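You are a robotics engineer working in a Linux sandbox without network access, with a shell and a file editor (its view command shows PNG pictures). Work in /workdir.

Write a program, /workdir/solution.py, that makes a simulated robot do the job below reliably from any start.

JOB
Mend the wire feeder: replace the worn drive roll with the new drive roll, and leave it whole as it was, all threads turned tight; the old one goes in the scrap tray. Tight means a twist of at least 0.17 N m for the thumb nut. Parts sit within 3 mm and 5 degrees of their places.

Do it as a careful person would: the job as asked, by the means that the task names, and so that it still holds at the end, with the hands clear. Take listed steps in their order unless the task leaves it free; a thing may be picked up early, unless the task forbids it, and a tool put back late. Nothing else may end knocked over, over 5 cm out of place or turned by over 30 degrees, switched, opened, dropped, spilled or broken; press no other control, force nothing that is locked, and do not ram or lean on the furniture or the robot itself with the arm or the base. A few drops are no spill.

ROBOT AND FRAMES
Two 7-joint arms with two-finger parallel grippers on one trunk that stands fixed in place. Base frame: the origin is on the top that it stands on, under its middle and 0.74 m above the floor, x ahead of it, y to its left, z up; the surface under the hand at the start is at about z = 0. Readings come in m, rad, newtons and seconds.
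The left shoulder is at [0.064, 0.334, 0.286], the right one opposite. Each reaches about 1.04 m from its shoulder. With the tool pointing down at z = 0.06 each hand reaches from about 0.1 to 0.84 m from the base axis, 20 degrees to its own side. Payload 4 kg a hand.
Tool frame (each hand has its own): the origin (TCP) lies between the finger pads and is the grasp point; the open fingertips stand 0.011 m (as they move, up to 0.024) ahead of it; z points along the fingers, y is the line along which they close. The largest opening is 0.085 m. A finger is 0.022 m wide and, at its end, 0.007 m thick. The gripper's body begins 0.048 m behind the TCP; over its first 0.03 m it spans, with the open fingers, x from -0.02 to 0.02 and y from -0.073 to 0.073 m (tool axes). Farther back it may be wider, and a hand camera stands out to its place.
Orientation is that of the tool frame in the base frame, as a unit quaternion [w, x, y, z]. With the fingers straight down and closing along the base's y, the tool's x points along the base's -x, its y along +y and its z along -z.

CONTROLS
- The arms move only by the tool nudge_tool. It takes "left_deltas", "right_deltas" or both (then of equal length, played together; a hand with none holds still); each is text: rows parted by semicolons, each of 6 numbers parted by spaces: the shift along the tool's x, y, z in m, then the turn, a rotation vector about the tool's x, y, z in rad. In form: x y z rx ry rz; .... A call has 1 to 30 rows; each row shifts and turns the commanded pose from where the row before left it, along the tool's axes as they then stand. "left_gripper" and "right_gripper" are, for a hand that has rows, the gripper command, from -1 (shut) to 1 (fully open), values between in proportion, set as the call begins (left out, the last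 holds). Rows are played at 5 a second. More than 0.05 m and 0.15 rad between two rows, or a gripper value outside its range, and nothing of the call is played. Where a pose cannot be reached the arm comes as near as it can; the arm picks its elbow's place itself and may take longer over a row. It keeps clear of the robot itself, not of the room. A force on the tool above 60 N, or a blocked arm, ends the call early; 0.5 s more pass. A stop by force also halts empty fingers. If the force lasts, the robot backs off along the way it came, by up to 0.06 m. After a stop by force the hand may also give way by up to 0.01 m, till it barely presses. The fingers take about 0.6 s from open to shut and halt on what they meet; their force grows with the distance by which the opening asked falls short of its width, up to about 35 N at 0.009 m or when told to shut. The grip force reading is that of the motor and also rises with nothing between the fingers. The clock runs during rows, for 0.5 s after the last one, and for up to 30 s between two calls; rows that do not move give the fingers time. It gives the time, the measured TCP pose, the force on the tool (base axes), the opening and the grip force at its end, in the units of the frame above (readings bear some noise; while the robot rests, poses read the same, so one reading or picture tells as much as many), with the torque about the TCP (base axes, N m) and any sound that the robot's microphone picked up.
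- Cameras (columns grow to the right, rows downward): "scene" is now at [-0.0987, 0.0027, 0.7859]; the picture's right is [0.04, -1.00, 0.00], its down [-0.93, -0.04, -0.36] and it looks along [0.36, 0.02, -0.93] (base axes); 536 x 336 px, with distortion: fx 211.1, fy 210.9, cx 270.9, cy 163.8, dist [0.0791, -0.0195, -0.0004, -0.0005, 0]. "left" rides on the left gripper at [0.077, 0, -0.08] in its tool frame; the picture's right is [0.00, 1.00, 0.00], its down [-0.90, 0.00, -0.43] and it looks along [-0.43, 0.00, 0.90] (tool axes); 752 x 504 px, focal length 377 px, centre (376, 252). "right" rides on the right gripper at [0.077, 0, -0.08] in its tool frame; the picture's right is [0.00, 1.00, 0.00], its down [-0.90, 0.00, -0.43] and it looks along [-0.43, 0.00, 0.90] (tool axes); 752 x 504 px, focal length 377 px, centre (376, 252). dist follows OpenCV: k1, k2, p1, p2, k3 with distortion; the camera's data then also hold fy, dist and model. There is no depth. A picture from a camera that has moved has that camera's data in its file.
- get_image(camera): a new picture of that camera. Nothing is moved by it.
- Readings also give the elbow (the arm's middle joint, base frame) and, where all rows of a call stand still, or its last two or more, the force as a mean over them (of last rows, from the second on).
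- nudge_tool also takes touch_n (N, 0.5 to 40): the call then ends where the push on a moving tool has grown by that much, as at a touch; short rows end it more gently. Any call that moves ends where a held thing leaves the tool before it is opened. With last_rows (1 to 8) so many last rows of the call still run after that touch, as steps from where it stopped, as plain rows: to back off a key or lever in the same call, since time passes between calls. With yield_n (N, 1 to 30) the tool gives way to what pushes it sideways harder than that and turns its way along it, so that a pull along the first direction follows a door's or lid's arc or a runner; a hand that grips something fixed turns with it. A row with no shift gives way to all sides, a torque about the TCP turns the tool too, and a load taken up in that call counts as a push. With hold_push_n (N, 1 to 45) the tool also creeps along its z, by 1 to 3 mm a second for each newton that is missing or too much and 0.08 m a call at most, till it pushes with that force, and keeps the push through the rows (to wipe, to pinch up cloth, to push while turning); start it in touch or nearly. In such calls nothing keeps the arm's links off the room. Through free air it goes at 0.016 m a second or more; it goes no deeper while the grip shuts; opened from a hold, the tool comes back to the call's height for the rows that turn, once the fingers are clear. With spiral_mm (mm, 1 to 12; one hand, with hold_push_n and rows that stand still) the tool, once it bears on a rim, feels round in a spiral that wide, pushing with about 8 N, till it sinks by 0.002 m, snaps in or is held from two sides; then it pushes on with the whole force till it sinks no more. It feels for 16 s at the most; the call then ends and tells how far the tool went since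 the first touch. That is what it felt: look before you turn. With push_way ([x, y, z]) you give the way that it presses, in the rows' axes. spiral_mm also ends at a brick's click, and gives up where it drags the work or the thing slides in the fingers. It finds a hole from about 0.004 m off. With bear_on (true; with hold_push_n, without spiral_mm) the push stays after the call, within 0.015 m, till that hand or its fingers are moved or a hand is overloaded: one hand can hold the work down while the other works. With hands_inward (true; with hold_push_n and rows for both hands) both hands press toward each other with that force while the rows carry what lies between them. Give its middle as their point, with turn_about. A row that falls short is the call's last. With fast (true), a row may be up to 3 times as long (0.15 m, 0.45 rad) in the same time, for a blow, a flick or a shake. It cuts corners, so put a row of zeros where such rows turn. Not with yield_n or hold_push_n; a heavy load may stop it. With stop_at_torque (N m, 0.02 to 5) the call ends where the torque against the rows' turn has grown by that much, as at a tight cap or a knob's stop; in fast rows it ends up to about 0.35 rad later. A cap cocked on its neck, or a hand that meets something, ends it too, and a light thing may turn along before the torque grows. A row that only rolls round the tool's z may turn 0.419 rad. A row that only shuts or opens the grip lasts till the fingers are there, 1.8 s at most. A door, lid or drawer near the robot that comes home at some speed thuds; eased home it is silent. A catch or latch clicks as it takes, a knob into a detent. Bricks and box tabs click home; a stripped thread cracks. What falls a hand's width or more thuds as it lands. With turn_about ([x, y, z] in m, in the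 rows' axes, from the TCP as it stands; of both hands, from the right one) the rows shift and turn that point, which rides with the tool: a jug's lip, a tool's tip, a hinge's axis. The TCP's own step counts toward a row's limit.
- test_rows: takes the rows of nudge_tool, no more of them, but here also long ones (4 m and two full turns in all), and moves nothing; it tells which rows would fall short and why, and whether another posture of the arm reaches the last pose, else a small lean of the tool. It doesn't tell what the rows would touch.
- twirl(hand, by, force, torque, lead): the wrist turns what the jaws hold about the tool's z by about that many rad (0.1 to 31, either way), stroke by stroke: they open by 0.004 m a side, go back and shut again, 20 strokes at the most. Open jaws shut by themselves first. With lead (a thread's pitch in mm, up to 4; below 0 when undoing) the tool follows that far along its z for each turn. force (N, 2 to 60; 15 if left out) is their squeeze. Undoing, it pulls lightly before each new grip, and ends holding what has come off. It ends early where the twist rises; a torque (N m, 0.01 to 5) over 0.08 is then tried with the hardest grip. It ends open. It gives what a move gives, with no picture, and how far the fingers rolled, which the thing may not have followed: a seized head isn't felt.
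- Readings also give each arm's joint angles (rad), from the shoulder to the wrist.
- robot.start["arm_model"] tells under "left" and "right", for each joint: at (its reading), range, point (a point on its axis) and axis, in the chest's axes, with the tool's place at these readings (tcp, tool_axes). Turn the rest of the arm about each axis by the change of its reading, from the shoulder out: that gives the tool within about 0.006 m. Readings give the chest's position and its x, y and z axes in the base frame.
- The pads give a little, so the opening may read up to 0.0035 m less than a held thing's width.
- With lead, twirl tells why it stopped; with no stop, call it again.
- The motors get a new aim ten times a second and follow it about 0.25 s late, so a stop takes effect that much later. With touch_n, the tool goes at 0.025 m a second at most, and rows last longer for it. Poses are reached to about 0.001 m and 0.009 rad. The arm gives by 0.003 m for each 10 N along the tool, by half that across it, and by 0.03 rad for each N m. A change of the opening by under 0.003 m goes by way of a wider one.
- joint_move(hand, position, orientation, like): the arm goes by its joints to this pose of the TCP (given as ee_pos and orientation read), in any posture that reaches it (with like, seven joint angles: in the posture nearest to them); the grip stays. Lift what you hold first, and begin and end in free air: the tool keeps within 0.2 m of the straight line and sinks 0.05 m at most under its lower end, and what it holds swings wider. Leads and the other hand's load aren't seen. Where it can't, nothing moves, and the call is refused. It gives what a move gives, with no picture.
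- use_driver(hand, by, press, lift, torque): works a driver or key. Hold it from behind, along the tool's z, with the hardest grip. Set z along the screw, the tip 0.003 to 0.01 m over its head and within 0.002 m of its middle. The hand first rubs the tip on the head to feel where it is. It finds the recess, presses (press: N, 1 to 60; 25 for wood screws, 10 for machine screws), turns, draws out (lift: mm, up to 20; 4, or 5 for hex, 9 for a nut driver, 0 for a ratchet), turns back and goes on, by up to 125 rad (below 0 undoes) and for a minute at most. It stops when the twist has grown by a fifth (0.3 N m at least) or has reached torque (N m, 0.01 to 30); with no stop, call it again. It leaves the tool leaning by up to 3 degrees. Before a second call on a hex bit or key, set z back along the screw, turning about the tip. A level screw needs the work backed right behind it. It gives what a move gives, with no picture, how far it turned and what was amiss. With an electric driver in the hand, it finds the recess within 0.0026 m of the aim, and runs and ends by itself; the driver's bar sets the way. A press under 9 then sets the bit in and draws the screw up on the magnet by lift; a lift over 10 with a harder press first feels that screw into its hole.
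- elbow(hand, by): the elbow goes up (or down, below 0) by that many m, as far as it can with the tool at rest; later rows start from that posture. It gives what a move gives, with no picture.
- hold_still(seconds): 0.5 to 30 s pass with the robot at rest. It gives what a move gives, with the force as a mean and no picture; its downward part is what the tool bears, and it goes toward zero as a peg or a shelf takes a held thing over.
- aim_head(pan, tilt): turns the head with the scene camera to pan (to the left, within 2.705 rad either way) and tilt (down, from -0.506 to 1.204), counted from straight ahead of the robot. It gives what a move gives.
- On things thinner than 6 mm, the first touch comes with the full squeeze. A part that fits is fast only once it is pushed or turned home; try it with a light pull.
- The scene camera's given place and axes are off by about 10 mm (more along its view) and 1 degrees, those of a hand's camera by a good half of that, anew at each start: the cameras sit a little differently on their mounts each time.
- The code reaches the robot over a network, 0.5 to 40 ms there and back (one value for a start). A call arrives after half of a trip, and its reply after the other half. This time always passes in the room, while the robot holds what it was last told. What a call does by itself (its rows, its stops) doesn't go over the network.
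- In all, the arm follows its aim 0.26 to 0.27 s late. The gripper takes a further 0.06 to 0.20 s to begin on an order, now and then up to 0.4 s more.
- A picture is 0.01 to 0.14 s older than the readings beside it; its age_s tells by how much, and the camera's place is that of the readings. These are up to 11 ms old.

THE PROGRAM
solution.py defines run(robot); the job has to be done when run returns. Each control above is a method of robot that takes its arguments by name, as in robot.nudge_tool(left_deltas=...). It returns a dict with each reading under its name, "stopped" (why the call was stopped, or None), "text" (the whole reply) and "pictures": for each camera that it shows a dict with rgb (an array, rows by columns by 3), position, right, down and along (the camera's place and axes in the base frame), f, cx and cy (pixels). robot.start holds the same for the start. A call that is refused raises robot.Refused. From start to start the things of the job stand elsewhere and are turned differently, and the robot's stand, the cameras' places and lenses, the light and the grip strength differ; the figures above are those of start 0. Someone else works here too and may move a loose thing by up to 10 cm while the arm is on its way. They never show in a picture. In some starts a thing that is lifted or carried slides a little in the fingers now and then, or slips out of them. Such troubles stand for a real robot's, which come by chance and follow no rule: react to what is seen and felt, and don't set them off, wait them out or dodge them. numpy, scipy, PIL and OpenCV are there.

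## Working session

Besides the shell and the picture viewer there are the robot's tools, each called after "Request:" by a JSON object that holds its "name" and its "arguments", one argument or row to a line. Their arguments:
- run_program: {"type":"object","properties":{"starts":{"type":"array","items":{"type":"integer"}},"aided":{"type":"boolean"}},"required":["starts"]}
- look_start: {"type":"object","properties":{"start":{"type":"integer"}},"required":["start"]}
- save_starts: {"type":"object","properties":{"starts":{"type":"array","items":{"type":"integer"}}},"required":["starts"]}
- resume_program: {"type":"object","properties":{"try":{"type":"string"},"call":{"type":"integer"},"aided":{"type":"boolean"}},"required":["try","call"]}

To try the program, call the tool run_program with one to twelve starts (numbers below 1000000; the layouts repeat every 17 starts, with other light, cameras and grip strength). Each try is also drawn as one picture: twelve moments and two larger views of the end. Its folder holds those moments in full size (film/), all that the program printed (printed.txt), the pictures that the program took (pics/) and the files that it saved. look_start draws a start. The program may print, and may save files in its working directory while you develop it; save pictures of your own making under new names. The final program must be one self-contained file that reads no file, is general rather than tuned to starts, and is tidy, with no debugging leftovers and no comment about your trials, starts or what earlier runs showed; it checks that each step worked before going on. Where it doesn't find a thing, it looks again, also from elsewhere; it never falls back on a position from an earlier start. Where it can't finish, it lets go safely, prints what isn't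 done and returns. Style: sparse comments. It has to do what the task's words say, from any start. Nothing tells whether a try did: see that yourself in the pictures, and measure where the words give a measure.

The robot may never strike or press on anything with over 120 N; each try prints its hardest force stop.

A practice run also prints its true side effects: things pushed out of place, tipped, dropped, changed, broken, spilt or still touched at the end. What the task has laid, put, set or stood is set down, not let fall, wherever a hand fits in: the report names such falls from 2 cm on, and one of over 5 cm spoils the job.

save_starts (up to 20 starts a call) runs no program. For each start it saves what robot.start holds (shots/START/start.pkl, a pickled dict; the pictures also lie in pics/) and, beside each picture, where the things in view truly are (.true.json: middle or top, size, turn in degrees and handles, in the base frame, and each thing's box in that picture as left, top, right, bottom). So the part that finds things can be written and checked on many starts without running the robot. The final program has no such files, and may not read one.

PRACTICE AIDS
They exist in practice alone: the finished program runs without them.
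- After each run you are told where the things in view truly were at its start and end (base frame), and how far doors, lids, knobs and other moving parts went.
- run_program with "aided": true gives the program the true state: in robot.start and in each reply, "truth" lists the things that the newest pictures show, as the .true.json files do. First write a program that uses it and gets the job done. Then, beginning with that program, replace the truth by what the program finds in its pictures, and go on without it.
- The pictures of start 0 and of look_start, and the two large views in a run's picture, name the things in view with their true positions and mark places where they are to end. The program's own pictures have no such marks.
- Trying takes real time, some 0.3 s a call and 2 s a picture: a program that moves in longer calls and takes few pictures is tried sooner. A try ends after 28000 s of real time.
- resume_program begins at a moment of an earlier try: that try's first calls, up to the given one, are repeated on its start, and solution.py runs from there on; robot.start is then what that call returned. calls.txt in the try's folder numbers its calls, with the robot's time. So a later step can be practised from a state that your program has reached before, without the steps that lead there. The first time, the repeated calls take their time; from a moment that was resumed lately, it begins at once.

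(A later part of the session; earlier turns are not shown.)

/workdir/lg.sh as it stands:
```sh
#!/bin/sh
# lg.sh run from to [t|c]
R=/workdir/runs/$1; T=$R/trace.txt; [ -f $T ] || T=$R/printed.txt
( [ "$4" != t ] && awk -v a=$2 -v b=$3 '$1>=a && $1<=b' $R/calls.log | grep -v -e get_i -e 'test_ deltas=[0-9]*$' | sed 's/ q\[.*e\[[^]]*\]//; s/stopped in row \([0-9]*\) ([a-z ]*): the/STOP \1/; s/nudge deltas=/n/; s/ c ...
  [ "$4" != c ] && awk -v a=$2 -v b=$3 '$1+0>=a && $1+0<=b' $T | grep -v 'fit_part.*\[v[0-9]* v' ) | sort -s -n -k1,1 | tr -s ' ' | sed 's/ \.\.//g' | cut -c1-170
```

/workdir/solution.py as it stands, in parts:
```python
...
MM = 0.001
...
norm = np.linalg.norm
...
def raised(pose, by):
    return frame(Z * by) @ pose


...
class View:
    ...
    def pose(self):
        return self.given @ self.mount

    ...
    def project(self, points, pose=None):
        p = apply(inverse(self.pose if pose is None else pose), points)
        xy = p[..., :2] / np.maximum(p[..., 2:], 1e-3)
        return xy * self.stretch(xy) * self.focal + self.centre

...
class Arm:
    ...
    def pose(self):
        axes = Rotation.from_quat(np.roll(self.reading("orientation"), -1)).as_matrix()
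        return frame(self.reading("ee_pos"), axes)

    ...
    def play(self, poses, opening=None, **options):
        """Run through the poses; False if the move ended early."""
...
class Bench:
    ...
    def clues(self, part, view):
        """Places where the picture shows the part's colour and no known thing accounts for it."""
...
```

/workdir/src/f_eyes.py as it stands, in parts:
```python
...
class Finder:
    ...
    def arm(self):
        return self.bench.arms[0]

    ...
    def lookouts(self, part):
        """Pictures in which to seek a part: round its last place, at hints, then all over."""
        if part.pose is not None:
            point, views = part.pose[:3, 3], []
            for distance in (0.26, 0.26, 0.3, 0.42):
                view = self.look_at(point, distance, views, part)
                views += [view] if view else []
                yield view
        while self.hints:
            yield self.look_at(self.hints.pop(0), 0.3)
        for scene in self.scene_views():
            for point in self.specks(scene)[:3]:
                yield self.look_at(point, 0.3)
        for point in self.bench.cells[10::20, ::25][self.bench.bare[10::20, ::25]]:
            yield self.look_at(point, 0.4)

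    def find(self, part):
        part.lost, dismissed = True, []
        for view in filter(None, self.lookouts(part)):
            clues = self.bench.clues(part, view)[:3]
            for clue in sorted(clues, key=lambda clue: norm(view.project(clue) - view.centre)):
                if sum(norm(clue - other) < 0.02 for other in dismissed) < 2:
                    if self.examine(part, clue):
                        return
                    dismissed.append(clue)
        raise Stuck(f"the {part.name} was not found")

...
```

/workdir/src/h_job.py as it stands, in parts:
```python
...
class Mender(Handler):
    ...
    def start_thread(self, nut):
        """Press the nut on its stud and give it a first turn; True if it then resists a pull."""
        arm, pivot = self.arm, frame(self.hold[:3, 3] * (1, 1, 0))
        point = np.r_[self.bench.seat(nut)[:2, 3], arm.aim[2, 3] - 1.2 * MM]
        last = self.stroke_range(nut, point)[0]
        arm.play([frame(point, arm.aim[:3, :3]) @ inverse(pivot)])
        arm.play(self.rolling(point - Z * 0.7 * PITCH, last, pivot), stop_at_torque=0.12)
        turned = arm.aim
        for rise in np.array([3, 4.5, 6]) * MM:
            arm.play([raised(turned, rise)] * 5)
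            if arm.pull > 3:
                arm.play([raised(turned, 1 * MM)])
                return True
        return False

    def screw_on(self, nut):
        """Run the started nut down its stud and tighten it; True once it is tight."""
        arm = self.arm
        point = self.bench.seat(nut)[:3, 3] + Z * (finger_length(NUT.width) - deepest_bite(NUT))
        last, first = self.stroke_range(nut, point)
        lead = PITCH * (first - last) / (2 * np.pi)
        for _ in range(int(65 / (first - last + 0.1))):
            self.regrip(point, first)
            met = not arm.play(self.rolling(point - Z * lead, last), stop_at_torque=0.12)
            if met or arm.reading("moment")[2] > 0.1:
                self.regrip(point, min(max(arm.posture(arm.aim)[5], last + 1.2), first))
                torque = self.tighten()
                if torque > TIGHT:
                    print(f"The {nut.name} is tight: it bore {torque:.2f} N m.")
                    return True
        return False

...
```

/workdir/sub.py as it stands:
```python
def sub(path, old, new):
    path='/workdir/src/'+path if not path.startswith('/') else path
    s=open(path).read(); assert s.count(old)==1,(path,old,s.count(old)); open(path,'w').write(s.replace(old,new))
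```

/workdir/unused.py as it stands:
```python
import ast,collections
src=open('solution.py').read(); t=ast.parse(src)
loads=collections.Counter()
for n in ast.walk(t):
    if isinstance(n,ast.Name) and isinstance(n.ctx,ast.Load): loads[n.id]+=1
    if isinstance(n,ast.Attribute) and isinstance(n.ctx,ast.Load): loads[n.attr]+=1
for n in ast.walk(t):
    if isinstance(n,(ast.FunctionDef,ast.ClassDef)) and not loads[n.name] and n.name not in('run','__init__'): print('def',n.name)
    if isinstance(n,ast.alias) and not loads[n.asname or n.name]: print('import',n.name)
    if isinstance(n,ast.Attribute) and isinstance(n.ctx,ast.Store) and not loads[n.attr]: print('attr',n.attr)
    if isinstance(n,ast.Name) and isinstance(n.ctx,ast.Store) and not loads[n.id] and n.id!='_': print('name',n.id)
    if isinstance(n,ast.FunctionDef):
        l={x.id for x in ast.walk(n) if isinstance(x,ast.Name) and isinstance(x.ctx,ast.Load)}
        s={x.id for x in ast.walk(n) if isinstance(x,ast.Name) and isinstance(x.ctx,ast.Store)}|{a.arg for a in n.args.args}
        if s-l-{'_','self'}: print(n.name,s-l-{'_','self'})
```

Request:
{"name": "run_program", "arguments": {
  "starts": [4,9,13,16],
  "aided": true
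}}

```text
start 4: the program crashed; ended at 1069 s after 531 calls; force stops 0; side effects: none; picture: runs/025_start4/film.png
truly, at the start (base frame, m): new drive roll middle [0.383, 0.326, 0.006], turned 54.0 degrees; spacer collar middle [0.332, 0.163, 0.06], turned -135.0 degrees; bearing bridge middle [0.332, 0.163, 0.072], turned -135.0 degrees; thumb nut middle [0.371, 0.202, 0.085], turned -135.0 degrees; thumb nut middle [0.293, 0.124, 0.085], turned -135.0 degrees; worn drive roll middle [0.332, 0.163, 0.048], turned -135.0 degrees; scrap top [0.149, -0.021, 0.004], turned -132.0 degrees; leaflet middle [0.569, -0.02, 0.133], turned -144.0 degrees; scrap tray middle [0.149, -0.021, 0.015], turned -132.0 degrees
truly, at the end (base frame, m): new drive roll middle [0.332, 0.163, 0.048], turned 12.0 degrees; spacer collar middle [0.332, 0.163, 0.06], turned 175.0 degrees; bearing bridge middle [0.333, 0.163, 0.071], turned -135.0 degrees; thumb nut middle [0.371, 0.202, 0.085], turned 160.0 degrees; thumb nut middle [0.293, 0.124, 0.085], turned 172.0 degrees; worn drive roll middle [0.148, -0.02, 0.01], turned -140.0 degrees; scrap top [0.149, -0.021, 0.004], turned -132.0 degrees; leaflet middle [0.569, -0.02, 0.133], turned -144.0 degrees; scrap tray middle [0.149, -0.021, 0.015], turned -132.0 degrees
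Trying again: dropped on purpose.
Trying again: dropped on purpose.
Trying again: dropped on purpose.
Trying again: the new roll slipped out of the fingers.
Trying again: dropped on purpose.
Trying again: the collar slipped out of the fingers.
The second thumb nut is tight: it bore 0.28 N m.
The first thumb nut is tight: it bore 0.36 N m.
The feeder is mended.
real 1379 cpu 102 sim 1069
Traceback (most recent call last):
  File "solution.py", line 2021, in run
    _run2(robot); raise SystemError('experiment')
                  ^^^^^^^^^^^^^^^^^^^^^^^^^^^^^^^
SystemError: experiment

start 9: the program crashed; ended at 1091 s after 569 calls; force stops 0; side effects: none; picture: runs/025_start9/film.png
truly, at the start (base frame, m): new drive roll middle [0.256, 0.18, 0.006], turned 136.0 degrees; bearing bridge middle [0.22, -0.15, 0.072], turned -90.0 degrees; thumb nut middle [0.22, -0.095, 0.085], turned -90.0 degrees; thumb nut middle [0.22, -0.205, 0.085], turned -90.0 degrees; worn drive roll middle [0.22, -0.15, 0.048], turned -90.0 degrees; scrap top [0.22, -0.41, 0.004], turned -87.0 degrees; leaflet middle [0.483, -0.041, 0.133], turned -93.0 degrees; scrap tray middle [0.22, -0.41, 0.015], turned -87.0 degrees
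truly, at the end (base frame, m): new drive roll middle [0.22, -0.15, 0.048], turned 165.0 degrees; spacer collar middle [0.22, -0.15, 0.06], turned 52.0 degrees; bearing bridge middle [0.22, -0.15, 0.071], turned -90.0 degrees; thumb nut middle [0.22, -0.095, 0.085], turned -56.0 degrees; thumb nut middle [0.22, -0.205, 0.085], turned -141.0 degrees; worn drive roll middle [0.221, -0.406, 0.01], turned -115.0 degrees; scrap top [0.22, -0.41, 0.004], turned -87.0 degrees; leaflet middle [0.483, -0.041, 0.133], turned -93.0 degrees; scrap tray middle [0.22, -0.41, 0.015], turned -87.0 degrees
Trying again: dropped on purpose.
Trying again: dropped on purpose.
Trying again: dropped on purpose.
Trying again: the new roll slipped out of the fingers.
Trying again: dropped on purpose.
Trying again: the collar slipped out of the fingers.
Trying again: the bridge slipped out of the fingers.
The second thumb nut is tight: it bore 0.30 N m.
The first thumb nut is tight: it bore 0.22 N m.
The feeder is mended.
real 1400 cpu 89 sim 1091
Traceback (most recent call last):
  File "solution.py", line 2021, in run
    _run2(robot); raise SystemError('experiment')
                  ^^^^^^^^^^^^^^^^^^^^^^^^^^^^^^^
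SystemError: experiment

start 13: the program crashed; ended at 1092 s after 543 calls; force stops 0; side effects: none; picture: runs/025_start13/film.png
truly, at the start (base frame, m): new drive roll middle [0.23, 0.087, 0.006], turned -125.0 degrees; bearing bridge middle [0.262, -0.092, 0.072], turned -45.0 degrees; thumb nut middle [0.223, -0.053, 0.085], turned -45.0 degrees; thumb nut middle [0.3, -0.131, 0.085], turned -45.0 degrees; worn drive roll middle [0.262, -0.092, 0.048], turned -45.0 degrees; scrap top [0.445, -0.276, 0.004], turned -42.0 degrees; leaflet middle [0.523, 0.034, 0.133], turned -49.0 degrees; scrap tray middle [0.445, -0.276, 0.015], turned -42.0 degrees
truly, at the end (base frame, m): new drive roll middle [0.262, -0.092, 0.048], turned -141.0 degrees; spacer collar middle [0.262, -0.092, 0.06], turned 10.0 degrees; bearing bridge middle [0.262, -0.092, 0.071], turned -45.0 degrees; thumb nut middle [0.223, -0.053, 0.085], turned -35.0 degrees; thumb nut middle [0.3, -0.131, 0.085], turned -94.0 degrees; worn drive roll middle [0.446, -0.277, 0.01], turned -98.0 degrees; scrap top [0.445, -0.276, 0.004], turned -42.0 degrees; leaflet middle [0.523, 0.034, 0.133], turned -49.0 degrees; scrap tray middle [0.445, -0.276, 0.015], turned -42.0 degrees
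Trying again: dropped on purpose.
Trying again: dropped on purpose.
Trying again: dropped on purpose.
Trying again: the new roll slipped out of the fingers.
Trying again: dropped on purpose.
Trying again: the collar slipped out of the fingers.
Trying again: the bridge slipped out of the fingers.
The second thumb nut is tight: it bore 0.30 N m.
The first thumb nut is tight: it bore 0.29 N m.
The feeder is mended.
real 1439 cpu 115 sim 1092
Traceback (most recent call last):
  File "solution.py", line 2021, in run
    _run2(robot); raise SystemError('experiment')
                  ^^^^^^^^^^^^^^^^^^^^^^^^^^^^^^^
SystemError: experiment

start 16: the program crashed; ended at 1247 s after 634 calls; force stops 0; side effects: none; picture: runs/025_start16/film.png
truly, at the start (base frame, m): new drive roll middle [0.065, -0.134, 0.006], turned 123.0 degrees; bearing bridge middle [0.262, -0.163, 0.072], turned -45.0 degrees; thumb nut middle [0.223, -0.124, 0.085], turned -45.0 degrees; thumb nut middle [0.3, -0.202, 0.085], turned -45.0 degrees; worn drive roll middle [0.262, -0.163, 0.048], turned -45.0 degrees; scrap top [0.445, -0.347, 0.004], turned -42.0 degrees; leaflet middle [0.414, 0.01, 0.133], turned -51.0 degrees; scrap tray middle [0.445, -0.347, 0.015], turned -42.0 degrees
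truly, at the end (base frame, m): new drive roll middle [0.261, -0.163, 0.048], turned 91.0 degrees; spacer collar middle [0.261, -0.163, 0.06], turned -153.0 degrees; bearing bridge middle [0.261, -0.163, 0.071], turned -45.0 degrees; thumb nut middle [0.223, -0.124, 0.085], turned 30.0 degrees; thumb nut middle [0.3, -0.202, 0.085], turned -102.0 degrees; worn drive roll middle [0.424, -0.327, 0.01], turned 14.0 degrees; scrap top [0.445, -0.347, 0.004], turned -42.0 degrees; leaflet middle [0.414, 0.01, 0.133], turned -51.0 degrees; scrap tray middle [0.445, -0.347, 0.015], turned -42.0 degrees
Trying again: dropped on purpose.
Trying again: dropped on purpose.
Trying again: dropped on purpose.
Trying again: the new roll slipped out of the fingers.
Trying again: dropped on purpose.
Trying again: the collar slipped out of the fingers.
Trying again: the bridge slipped out of the fingers.
The second thumb nut is tight: it bore 0.28 N m.
Trying again: the first thumb nut is jammed.
The first thumb nut is tight: it bore 0.35 N m.
The feeder is mended.
real 1687 cpu 149 sim 1247
Traceback (most recent call last):
  File "solution.py", line 2021, in run
    _run2(robot); raise SystemError('experiment')
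                  ^^^^^^^^^^^^^^^^^^^^^^^^^^^^^^^
SystemError: experiment
```

```bash
cd /workdir; python3 rep.py 025 | cut -c1-900; grep -n "jammed" runs/025_start16/trace.txt; grep -n tighten runs/025_start9/trace.txt
```

```text
025_start13 cal 0.868 cal 0.685 
  [135 set_aside bridge] 142 DROP <0 0 86 y0 t0> 
  [169 set_aside collar] 177 DROP <0 0 75 y44 t0> 
  [204 scrap worn] 214 DROP <-0 0 63 y44 t0> 
  [245 fit new] 259 DROP <-0 -0 61 y29 t0> 262 !! Slipped('the new roll slipped out of the finger 262 !! Slipped('the new roll slipped out of the finger 280 DROP <-0 -0 63 y45 t0> 
  [309 fit collar] 324 DROP <0 -0 79 y20 t0> 327 !! Slipped('the collar slipped out of the fingers' 327 !! Slipped('the collar slipped out of the fingers' 
  [357 fit bridge] 371 DROP <-0 0 84 y179 t0> 374 !! Slipped('the bridge slipped out of the fingers' 374 !! Slipped('the bridge slipped out of the fingers' 
  [401 fit second] 404 stayedF M0.37 
  [476 fit first] M0.34 The feeder is mended.; real 1439 cpu 115 sim 1092;
    odd 0 refused 0 elbows 5
025_start16 cal 0.877 cal 0.674 
  [148 set_aside bridge] 155 DROP <0 0 85 y0 t0> 
  [183 set_aside collar] 190 DROP <0 0 74 y44 t0> 
  [217 scrap worn] 227 DROP <0 -0 62 y44 t0> 
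  [258 fit new] 274 DROP <0 -1 81 y10 t0> 277 !! Slipped('the new roll slipped out of the finger 277 !! Slipped('the new roll slipped out of the finger 295 DROP <0 -0 62 y45 t0> 
  [326 fit collar] 341 DROP <0 -0 73 y49 t0> 344 !! Slipped('the collar slipped out of the fingers' 344 !! Slipped('the collar slipped out of the fingers' 
  [377 fit bridge] 393 DROP <0 0 84 y179 t0> 396 !! Slipped('the bridge slipped out of the fingers' 396 !! Slipped('the bridge slipped out of the fingers' 
  [423 fit second] 429 stayedF 457 lowerF M0.36 
  [511 fit first] 514 stayedF 546 start_threadF 548 !! Stuck('the first thumb nut is jammed') M0.41 The feeder is mended.; real 1687 cpu 149 sim 1247;
     373 714.7 nudge deltas=3 hold_push_n=8 spiral_mm=4 p[ 261.1 -162.4 78.2] F[0.75, 1.89, 6.13] M0.01 w21.7 stopped in row 3 (left hand): it sank and bears again, or is held
     455 844.1 nudge deltas=3 hold_push_n=8 spiral_mm=4 p[ 223.9 -123.2 107.8] F[-0.66, 1.99, 7.11] M0.01 w24.8 stopped in row 3 (left hand): it sank and bears again, or is he
     540 1045.5 nudge deltas=3 hold_push_n=8 spiral_mm=4 p[ 301.6 -200.7 107.5] F[0.31, -0.07, 7.05] M0.01 w24.8
     579 1117.3 nudge deltas=3 hold_push_n=8 spiral_mm=4 p[ 300.5 -201.1 109.3] F[0.87, 2.4, 6.89] M-0.02 w24.5 stopped in row 3 (left hand): it sank and bears again, or is he
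    odd 4 refused 0 elbows 1
025_start4 cal 0.859 cal 0.653 
  [138 set_aside bridge] 145 DROP <-0 -0 86 y0 t0> 
  [172 set_aside collar] 179 DROP <-0 0 75 y134 t0> 
  [206 scrap worn] 216 DROP <0 0 62 y134 t0> 
  [248 fit new] 263 DROP <-0 -0 81 y100 t0> 266 !! Slipped('the new roll slipped out of the finger 266 !! Slipped('the new roll slipped out of the finger 284 DROP <0 0 62 y134 t0> 
  [315 fit collar] 330 DROP <-0 -0 74 y100 t0> 333 !! Slipped('the collar slipped out of the fingers' 333 !! Slipped('the collar slipped out of the fingers' 
  [364 fit bridge] 380 DROP <-0 -0 83 y-179 t0> 
  [389 fit second] M0.31 
  [461 fit first] M0.39 The feeder is mended.; real 1379 cpu 102 sim 1069;
     385 755.3 nudge deltas=3 hold_push_n=8 spiral_mm=4 p[333.4 163.1 95.1] F[-1.16, 0.77, 5.8] M0.0 w26.0 stopped in row 3 (left hand): it sank and bears again, or is held fr
    odd 1 refused 0 elbows 1
025_start9 cal 0.852 cal 0.631 
  [145 set_aside bridge] 153 DROP <0 -0 87 y0 t0> 
  [180 set_aside collar] 189 DROP <0 -0 74 y90 t0> 
  [217 scrap worn] 227 DROP <-0 -0 64 y90 t0> 
  [259 fit new] 261 hold [<0 0 21 y-30 t165> 268 check_holdF <-0 -0 20 y-31 t164> 289 DROP <0 0 60 y109 t0> 292 !! Slipped('the new roll slipped out of the finger 292 !! Slipped('the new roll slipped out of the finger 310 DROP <-0 -0 64 y89 t0> 
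  [339 fit collar] 353 DROP <-0 0 72 y119 t2> 356 !! Slipped('the collar slipped out of the fingers' 356 !! Slipped('the collar slipped out of the fingers' 
  [387 fit bridge] 404 DROP <-0 -0 85 y-179 t0> 407 !! Slipped('the bridge slipped out of the fingers' 407 !! Slipped('the bridge slipped out of the fingers' 
  [434 fit second] M0.34 
  [501 fit first] M0.33 The feeder is mended.; real 1400 cpu 89 sim 1091;
     383 717.4 nudge deltas=3 hold_push_n=8 spiral_mm=4 p[ 220.2 -149.6 78.3] F[-1.17, 0.31, 3.57] M0.0 w21.6 stopped in row 3 (left hand): it sank and bears again, or is held
    odd 1 refused 0 elbows 2
360:548 1060 insert first thumb nut !! Stuck('the first thumb nut is jammed')
361:Trying again: the first thumb nut is jammed.
310:498 936   tighten  -> 0.3 
332:563 1085   tighten  -> 0.22 
```

```bash
cd /workdir && ./lg.sh 025_start16 522 590; echo; ./lg.sh 025_start16 446 462;  ./lg.sh 025_start9 555 565 c
```

```text
522 993.0 n20 gripper=1 p[199.6 -1.2 101.1] F[0.17, -0.25, -0.03] M0.02 w85.1
523 993 look_at (194 -3 10) 0.184 [v520] first thumb nut -> v523 
523 993 clues first thumb nut v523 -> [(191 0 11)] 
523 993 locate brass25 [v520 v523] (192 -1 7) -> [<189.8 -0.7 11.1 y0.3 t0.0> 0.829] 
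523 993 locate brass22 [v520 v523] (192 -1 7) -> [<189.8 -0.7 15.7 y28.6 t29.0> 0.533] 
523 993 examine first thumb nut (187 1 10) -> True 
525 1007.7 n8 gripper=-0.0894 p[190.2 -1.1 76.7] F[-0.09, 0.06, 0.04] M-0.03 w38.8
525 1008 hover_over first thumb nut [<188.9 -0.6 77.0 y-20.0 t179.9>] -> [<0.0 0.0 15.3 y-130.0 t180.0> 0.0247 0.0387] 
526 1008 fit_part brass25 [v526] <189.8 -0.7 11.1 y0.0 t0.0> -> [<189.9 -0.5 11.1 y0.0 t0.0> 0.949] 
526 1008 stayed first thumb nut 0.42 0.006 -> True 
527 1009.4 n4 p[191.2 0.7 47.4] F[0.35, -0.38, -0.47] M0.03 w38.8
528 1010.5 n3 p[190. -0. 47.4] F[-0.16, -0.24, 0.04] M0.01 w38.8
529 1012.2 n6 touch_n=4 p[189.4 -0.8 26.2] F[-0.3, 0.1, 0.0] M0.0 w38.8
530 1012 fit_part brass25 [v530] <189.9 -0.5 11.1 y0.0 t0.0> -> [<190.0 -0.6 11.1 y0.0 t0.0> 0.908] 
530 1012 stayed first thumb nut 0.357 0.004 -> True 
531 1013.9 n2 gripper=-1 p[189.6 -0.8 26.5] F[0.11, -0.07, 0.17] M-0.03 w24.8
532 1016.6 n11 touch_n=5 p[188.9 -0.8 57.9] F[-0.1, -0.4, -0.6] M-0.02 w24.8
533 1017 fit_part brass25 [v533] <189.1 -0.5 42.5 y0.0 t0.0> -> [<188.9 -0.3 42.7 y-0.0 t0.7> 0.881] 
533 1017 check_hold -> True <-0.4 0.2 15.2 y-129.7 t179.3>
533 1017 take first thumb nut -> True 
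533 1017 insert first thumb nut
535 1023.6 n30 p[ 300.5 -202. 133.3] F[0.1, -0.13, -0.74] M-0.02 w24.8
536 1024 fit_part brass25 [v536] <300.3 -202.4 118.1 y155.7 t0.7> -> [<300.1 -202.2 119.7 y155.7 t0.4> 0.889] 
536 1024 check_hold -> True <-0.5 0.0 13.6 y-129.7 t179.5>
537 1025.3 n4 p[ 300.5 -201.4 113.7] F[-0.11, 0.23, -0.6] M0.0 w24.8
538 1027.1 n6 touch_n=5 p[ 301.4 -201.1 109. ] F[-0.8, -0.3, 0.6] M0.0 w24.8 STOP 6 force on the tool
539 1028.3 n3 touch_n=6 p[ 301.4 -201.1 109. ] F[-0.3, 0.0, 0.3] M0.02 w24.8 STOP 3 force on the tool
540 1045.5 n3 hold_push_n=8 spiral_mm=4 p[ 301.6 -200.7 107.5] F[0.31, -0.07, 7.05] M0.01 w24.8
541 1046.6 n3 touch_n=7 p[ 301.5 -200.7 107.4] F[0.7, -8.4, 10.7] M0.02 w24.8
541 1047 lower <300.2 -201.6 107.2 y25.9 t180.0> 0.0014 -> True 
542 1047.4 n1 p[ 301.5 -200.7 107.4] F[1.5, -6.4, 12.2] M-0.01 w24.8
543 1053.3 n27 stop_at_torque=0.12 p[ 299.8 -201.3 106. ] F[1.6, -5.7, 9.3] M0.03 w24.6
544 1054.8 n5 p[ 299.8 -201.3 106. ] F[1.51, -5.57, 6.81] M0.01 w24.6
545 1056.3 n5 p[ 299.8 -201.3 106. ] F[1.93, -6.81, 3.74] M0.05 w24.6
546 1057.9 n5 p[ 299.8 -201.3 106. ] F[2.29, -8.06, 0.63] M0.01 w24.6
546 1058 start_thread first thumb nut -> False 
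547 1059.2 n8 touch_n=12 p[ 299.7 -201.4 106.1] F[1.0, -1.4, 0.3] M0.0 w24.6 STOP 4 force on the tool
548 1060.4 n9 touch_n=8 p[ 299.7 -201.4 106.1] F[-0.6, -0.9, -0.8] M-0.03 w24.6 STOP 4 force on the tool
548 1060 insert first thumb nut !! Stuck('the first thumb nut is jammed')
549 1061.5 n27 touch_n=4 p[ 299.7 -201.4 106.1] F[0.4, -1.3, 0.1] M-0.01 w24.6 STOP 3 force on the tool
550 1062.6 n2 gripper=-0.139 p[ 299.9 -200.5 106.2] F[0.14, -0.04, -0.22] M-0.02 w37.2
551 1064.3 n6 p[ 300.6 -201.8 156. ] F[-0.39, 0.16, -0.01] M-0.01 w37.2
551 1064 take first thumb nut
551 1064 find first thumb nut
553 1067.6 n10 gripper=1 p[ 279.5 -211.2 254.2] F[-0.12, 0.19, 0.26] M0.01 w85.1
554 1068 look_at (300 -201 93) 0.26 [] first thumb nut -> v554 
554 1068 clues first thumb nut v554 -> [(297 -206 87) (318 -187 64)] 
554 1068 examine first thumb nut (318 -187 64)
556 1070.3 n9 gripper=1 p[ 321.4 -180.8 153.7] F[0.13, -0.3, -0.57] M-0.01 w85.1
557 1070 look_at (318 -187 64) 0.184 [] first thumb nut -> v557 
557 1070 clues first thumb nut v557 -> [(297 -203 88) (315 -173 44)] 
557 1070 locate brass25 [v557] (315 -173 44) -> [None 0] 
557 1070 locate brass22 [v557] (315 -173 44) -> [None 0] 
559 1076.0 n24 gripper=1 p[ 308.1 -177.3 135. ] F[0.11, 0.54, 0.1] M0.02 w85.1
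560 1076 look_at (315 -173 44) 0.184 [v557] first thumb nut -> v560 
560 1076 clues first thumb nut v560 -> [(297 -205 88)] 
560 1076 locate brass25 [v557 v560] (306 -197 104) -> [<299.8 -202.2 93.2 y97.8 t0.4> 0.819] 
560 1076 locate brass22 [v557 v560] (306 -197 104) -> [<300.8 -202.0 95.2 y72.7 t12.7> 0.514] 
560 1076 examine first thumb nut (318 -187 64) -> True 
562 1085.8 n10 gripper=-0.0894 p[ 299.6 -202.7 159.6] F[-0.03, -0.13, 0.11] M0.01 w38.5
562 1086 hover_over first thumb nut [] -> [<0.0 0.0 15.3 y-10.0 t180.0> 0.0247 0.0387] 
563 1086 fit_part brass25 [v563] <299.8 -202.2 93.2 y0.0 t0.0> -> [<299.9 -201.9 93.2 y0.0 t0.0> 0.917] 
563 1086 stayed first thumb nut 0.42 0.006 -> True 
564 1087.5 n4 p[ 299.8 -201.1 129.6] F[-0.38, -0.43, -0.24] M-0.01 w38.5
565 1089.3 n6 touch_n=4 p[ 298.9 -202.5 108.4] F[-0.3, 0.0, -0.6] M-0.01 w38.5
566 1090.6 n2 gripper=-1 p[ 299.2 -201.5 108.7] F[-0.36, 1.74, 0.97] M0.03 w25.0
566 1091 unscrew first thumb nut
567 1092.0 n2 gripper=-0.207 p[ 298.8 -202.4 108.8] F[-0.1, 0.2, -0.8] M-0.02 w33.8
568 1095.7 n16 p[ 299.4 -202.8 108.9] F[-0.3, -0.02, -0.07] M0.01 w33.8
569 1097.0 n2 gripper=-1 p[ 299.6 -201.5 109.8] F[-0.09, 1.94, 0.53] M0.01 w24.8
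570 1102.5 n25 p[ 300.5 -201.4 111.4] F[2.17, 1.45, -1.03] M0.03 w24.5
571 1104.3 n6 touch_n=5 p[ 300.2 -202.4 125.8] F[-0.8, 0.9, -0.9] M-0.01 w24.5
572 1104 fit_part brass25 [v572] <300.2 -202.4 110.3 y54.7 t0.0> -> [<300.1 -202.4 111.8 y54.7 t1.1> 0.866] 
572 1104 check_hold -> True <-0.1 -0.1 14.0 y0.0 t178.9>
572 1104 take first thumb nut -> True 
572 1104 insert first thumb nut
574 1106.8 n8 p[ 299.7 -202.9 131.4] F[-0.01, 0.17, -0.45] M0.0 w24.5
575 1107 fit_part brass25 [v575] <299.6 -202.8 117.4 y25.9 t1.1> -> [<299.5 -202.8 116.9 y25.9 t0.9> 0.881] 
575 1107 check_hold -> True <-0.2 -0.1 14.5 y0.0 t179.1>
576 1108.2 n3 p[ 299.7 -202.1 115.3] F[-0.03, -0.39, -0.82] M0.0 w24.5
577 1110.0 n6 touch_n=5 p[ 300.7 -201.6 110. ] F[1.0, 0.5, -0.3] M0.01 w24.5 STOP 6 force on the tool
578 1111.2 n4 touch_n=6 p[ 300.7 -201.6 109.9] F[0.7, 2.0, 0.0] M0.03 w24.5 STOP 4 force on the tool
579 1117.3 n3 hold_push_n=8 spiral_mm=4 p[ 300.5 -201.1 109.3] F[0.87, 2.4, 6.89] M-0.02 w24.5 stopped in row 3 (left hand): it sank and bears again, or is held from two
580 1118.6 n3 touch_n=7 p[ 300.6 -201.3 109.1] F[1.0, 0.5, 1.0] M-0.01 w24.1 STOP 3 force on the tool
580 1119 lower <300.0 -201.9 108.1 y25.9 t180.0> 0.0014 -> True 
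581 1119.4 n1 p[ 300.6 -201.3 109.1] F[2.6, 1.3, 2.0] M0.0 w24.1
582 1125.3 n27 stop_at_torque=0.12 p[ 300.5 -201.7 108.3] F[0.4, 0.6, 1.1] M0.0 w24.1
583 1126.8 n5 p[ 300.5 -201.7 108.3] F[0.92, -1.38, -7.11] M-0.04 w24.1
584 1127.6 n1 p[ 300.5 -201.7 108.3] F[0.3, 0.1, -3.6] M-0.02 w24.1
584 1128 start_thread first thumb nut -> True 
584 1128 insert first thumb nut -> True 
584 1128 screw_on first thumb nut
585 1129.3 n2 gripper=-0.207 p[ 299.6 -202.1 103.8] F[0.4, -0.7, -1.3] M-0.01 w33.9
586 1134.3 n22 p[ 300.5 -201.9 103.6] F[-0.02, -0.17, 0.19] M0.0 w33.9
587 1135.4 n2 gripper=-1 p[ 300.5 -201.8 103.6] F[-0.15, 0.02, 0.07] M0.01 w24.2
588 1139.9 n20 stop_at_torque=0.12 p[ 300.6 -201.7 102.9] F[0.8, 0.4, 2.6] M0.01 w24.2
589 1141.5 n2 gripper=-0.207 p[ 300.1 -201.6 101.8] F[1.1, 0.0, -0.1] M0.03 w34.0
590 1146.4 n22 p[ 300.2 -201.4 102.5] F[0.04, 0.1, 0.27] M0.03 w34.0

446 824.5 n2 gripper=-1 p[ 103.3 -105.3 25.4] F[-0.33, -0.05, 0.23] M-0.01 w24.8
447 827.2 n11 touch_n=5 p[ 103.3 -105.3 55. ] F[0.1, -0.4, -1.0] M0.0 w24.8
448 827 fit_part brass25 [v448] <104.1 -104.7 40.7 y-0.0 t0.0> -> [<103.9 -104.6 41.2 y0.0 t0.6> 0.911] 
448 827 check_hold -> True <-1.0 0.2 13.8 y-139.8 t179.3>
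448 827 take second thumb nut -> True 
448 827 insert second thumb nut
450 833.7 n28 p[ 223.3 -123.3 130.4] F[-0.05, 0.05, -0.53] M0.02 w24.8
451 834 fit_part brass25 [v451] <222.5 -123.9 116.6 y161.1 t0.7> -> [<222.4 -123.8 117.8 y161.1 t0.7> 0.853] 
451 834 check_hold -> True <-1.1 0.1 12.6 y-139.8 t179.5>
452 835.4 n4 p[ 222.5 -123.4 113.1] F[-0.11, 0.06, -1.04] M-0.01 w24.8
453 836.6 n6 touch_n=5 p[ 221.8 -123.5 110.7] F[-0.6, 1.3, 1.5] M0.03 w24.8 STOP 3 force on the tool
454 837.9 n5 touch_n=6 p[ 221.8 -123.5 110.7] F[-0.8, 0.3, 1.0] M0.0 w24.8 STOP 4 force on the tool
455 844.1 n3 hold_push_n=8 spiral_mm=4 p[ 223.9 -123.2 107.8] F[-0.66, 1.99, 7.11] M0.01 w24.8 stopped in row 3 (left hand): it sank and bears again, or is held from two
456 845.3 n3 touch_n=7 p[ 223.9 -123.2 107.8] F[0.1, 0.8, 0.5] M0.01 w24.8 STOP 3 force on the tool
457 846.5 n3 touch_n=8 p[ 223.8 -123.2 107.8] F[0.5, -0.6, -0.2] M-0.04 w24.8 STOP 3 force on the tool
457 846 lower <222.9 -123.6 106.2 y21.3 t180.0> 0.0014 -> False 
458 847.3 n1 p[ 223.8 -123.2 107.8] F[0.5, 2.0, 2.5] M-0.04 w24.8
459 853.2 n27 stop_at_torque=0.12 p[ 221.7 -123.7 107. ] F[0.1, 1.3, -0.3] M0.01 w24.8
460 854.7 n5 p[ 221.7 -123.7 107. ] F[0.33, -1.26, -5.24] M-0.05 w24.8
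461 855.5 n1 p[ 221.7 -123.7 107. ] F[1.0, 3.8, -0.5] M-0.02 w24.8
461 856 start_thread second thumb nut -> True 
461 856 insert second thumb nut -> True 
461 856 screw_on second thumb nut
462 856.6 n2 gripper=-0.207 p[ 220.5 -123.9 103.3] F[-0.3, 0.7, 0.3] M-0.02 w33.2
555 1076.4 n22 p[ 220.1 -205.4 101.8] F[0.26, 0.21, 0.28] M0.01 w34.1
556 1077.5 n2 gripper=-1 p[ 219.8 -205.3 101.9] F[-0.54, 0.45, 0.44] M-0.03 w24.4
557 1079.0 n20 stop_at_torque=0.12 p[ 220.2 -205. 101.8] F[-1.6, 1.0, -0.9] M-0.08 w23.8 STOP 5 torque grew by the amount asked; the comm
558 1080.1 n2 gripper=-0.207 p[ 220.4 -205.1 102.8] F[0.0, 0.1, 0.0] M0.04 w34.0
559 1081.4 n4 p[ 220.3 -205.2 102.8] F[0.37, -0.01, 0.07] M0.0 w34.0
560 1082.5 n2 gripper=-1 p[ 220.3 -205. 102.8] F[-0.11, 0.5, 0.41] M-0.05 w23.8
561 1083.3 n1 p[ 220.2 -205.1 102.8] F[-0.1, 0.8, 1.2] M0.11 w23.8
562 1084.0 n1 p[ 220.3 -205.1 102.8] F[-2.3, -0.9, -0.2] M0.22 w23.8
563 1084.7 n1 p[ 220.6 -205.2 102.8] F[0.5, -0.7, 0.3] M0.33 w24.5
564 1085.9 n2 gripper=-0.141 p[ 220.6 -205.2 102.8] F[0.05, 0.1, -0.01] M0.02 w36.1
565 1087.6 n6 p[ 220.7 -205. 163.7] F[-0.16, -0.12, 0.12] M0.01 w36.1
```

```bash
cd /workdir && cat > e.py <<'EOF'
from sub import sub
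sub('h_job.py', '''        turned = arm.aim
        for rise in np.array([3, 4.5, 6]) * MM:
            arm.play([raised(turned, rise)] * 5)
            if arm.pull > 3:
                arm.play([raised(turned, 1 * MM)])
                return True
        return False
''', '''        turned, level = arm.aim, arm.pose[2, 3]
        for rise in np.arange(3, 13, 1.5) * MM:
            arm.play([raised(turned, rise)] * 5)
            if arm.pull > 3:
                arm.play([raised(turned, rise - 2 * MM)])
                return True
            if arm.pose[2, 3] > level + 4 * MM:
                break
        return False
''')
sub('f_eyes.py', '''            for clue in sorted(clues, key=lambda clue: norm(view.project(clue) - view.centre)):
''', '''            if part.pose is not None:
                clues.sort(key=lambda clue: norm(clue - part.pose[:3, 3]))
            for clue in clues:
''')
sub('h_job.py', 'it bore {torque:.2f} N m.', 'it bore at least {torque:.2f} N m.')
EOF
python3 e.py && ./build.sh final && python3 unused.py && awk 'length>100' solution.py; grep -n -i -E "truth|debug|open\(|pickle|trial |practice" solution.py; cp solution.py final_026.py
```

```text
1929 solution.py
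566:            camera, pose = model(trial * spread, view)[:2]
909:        def is_open(posture):
```

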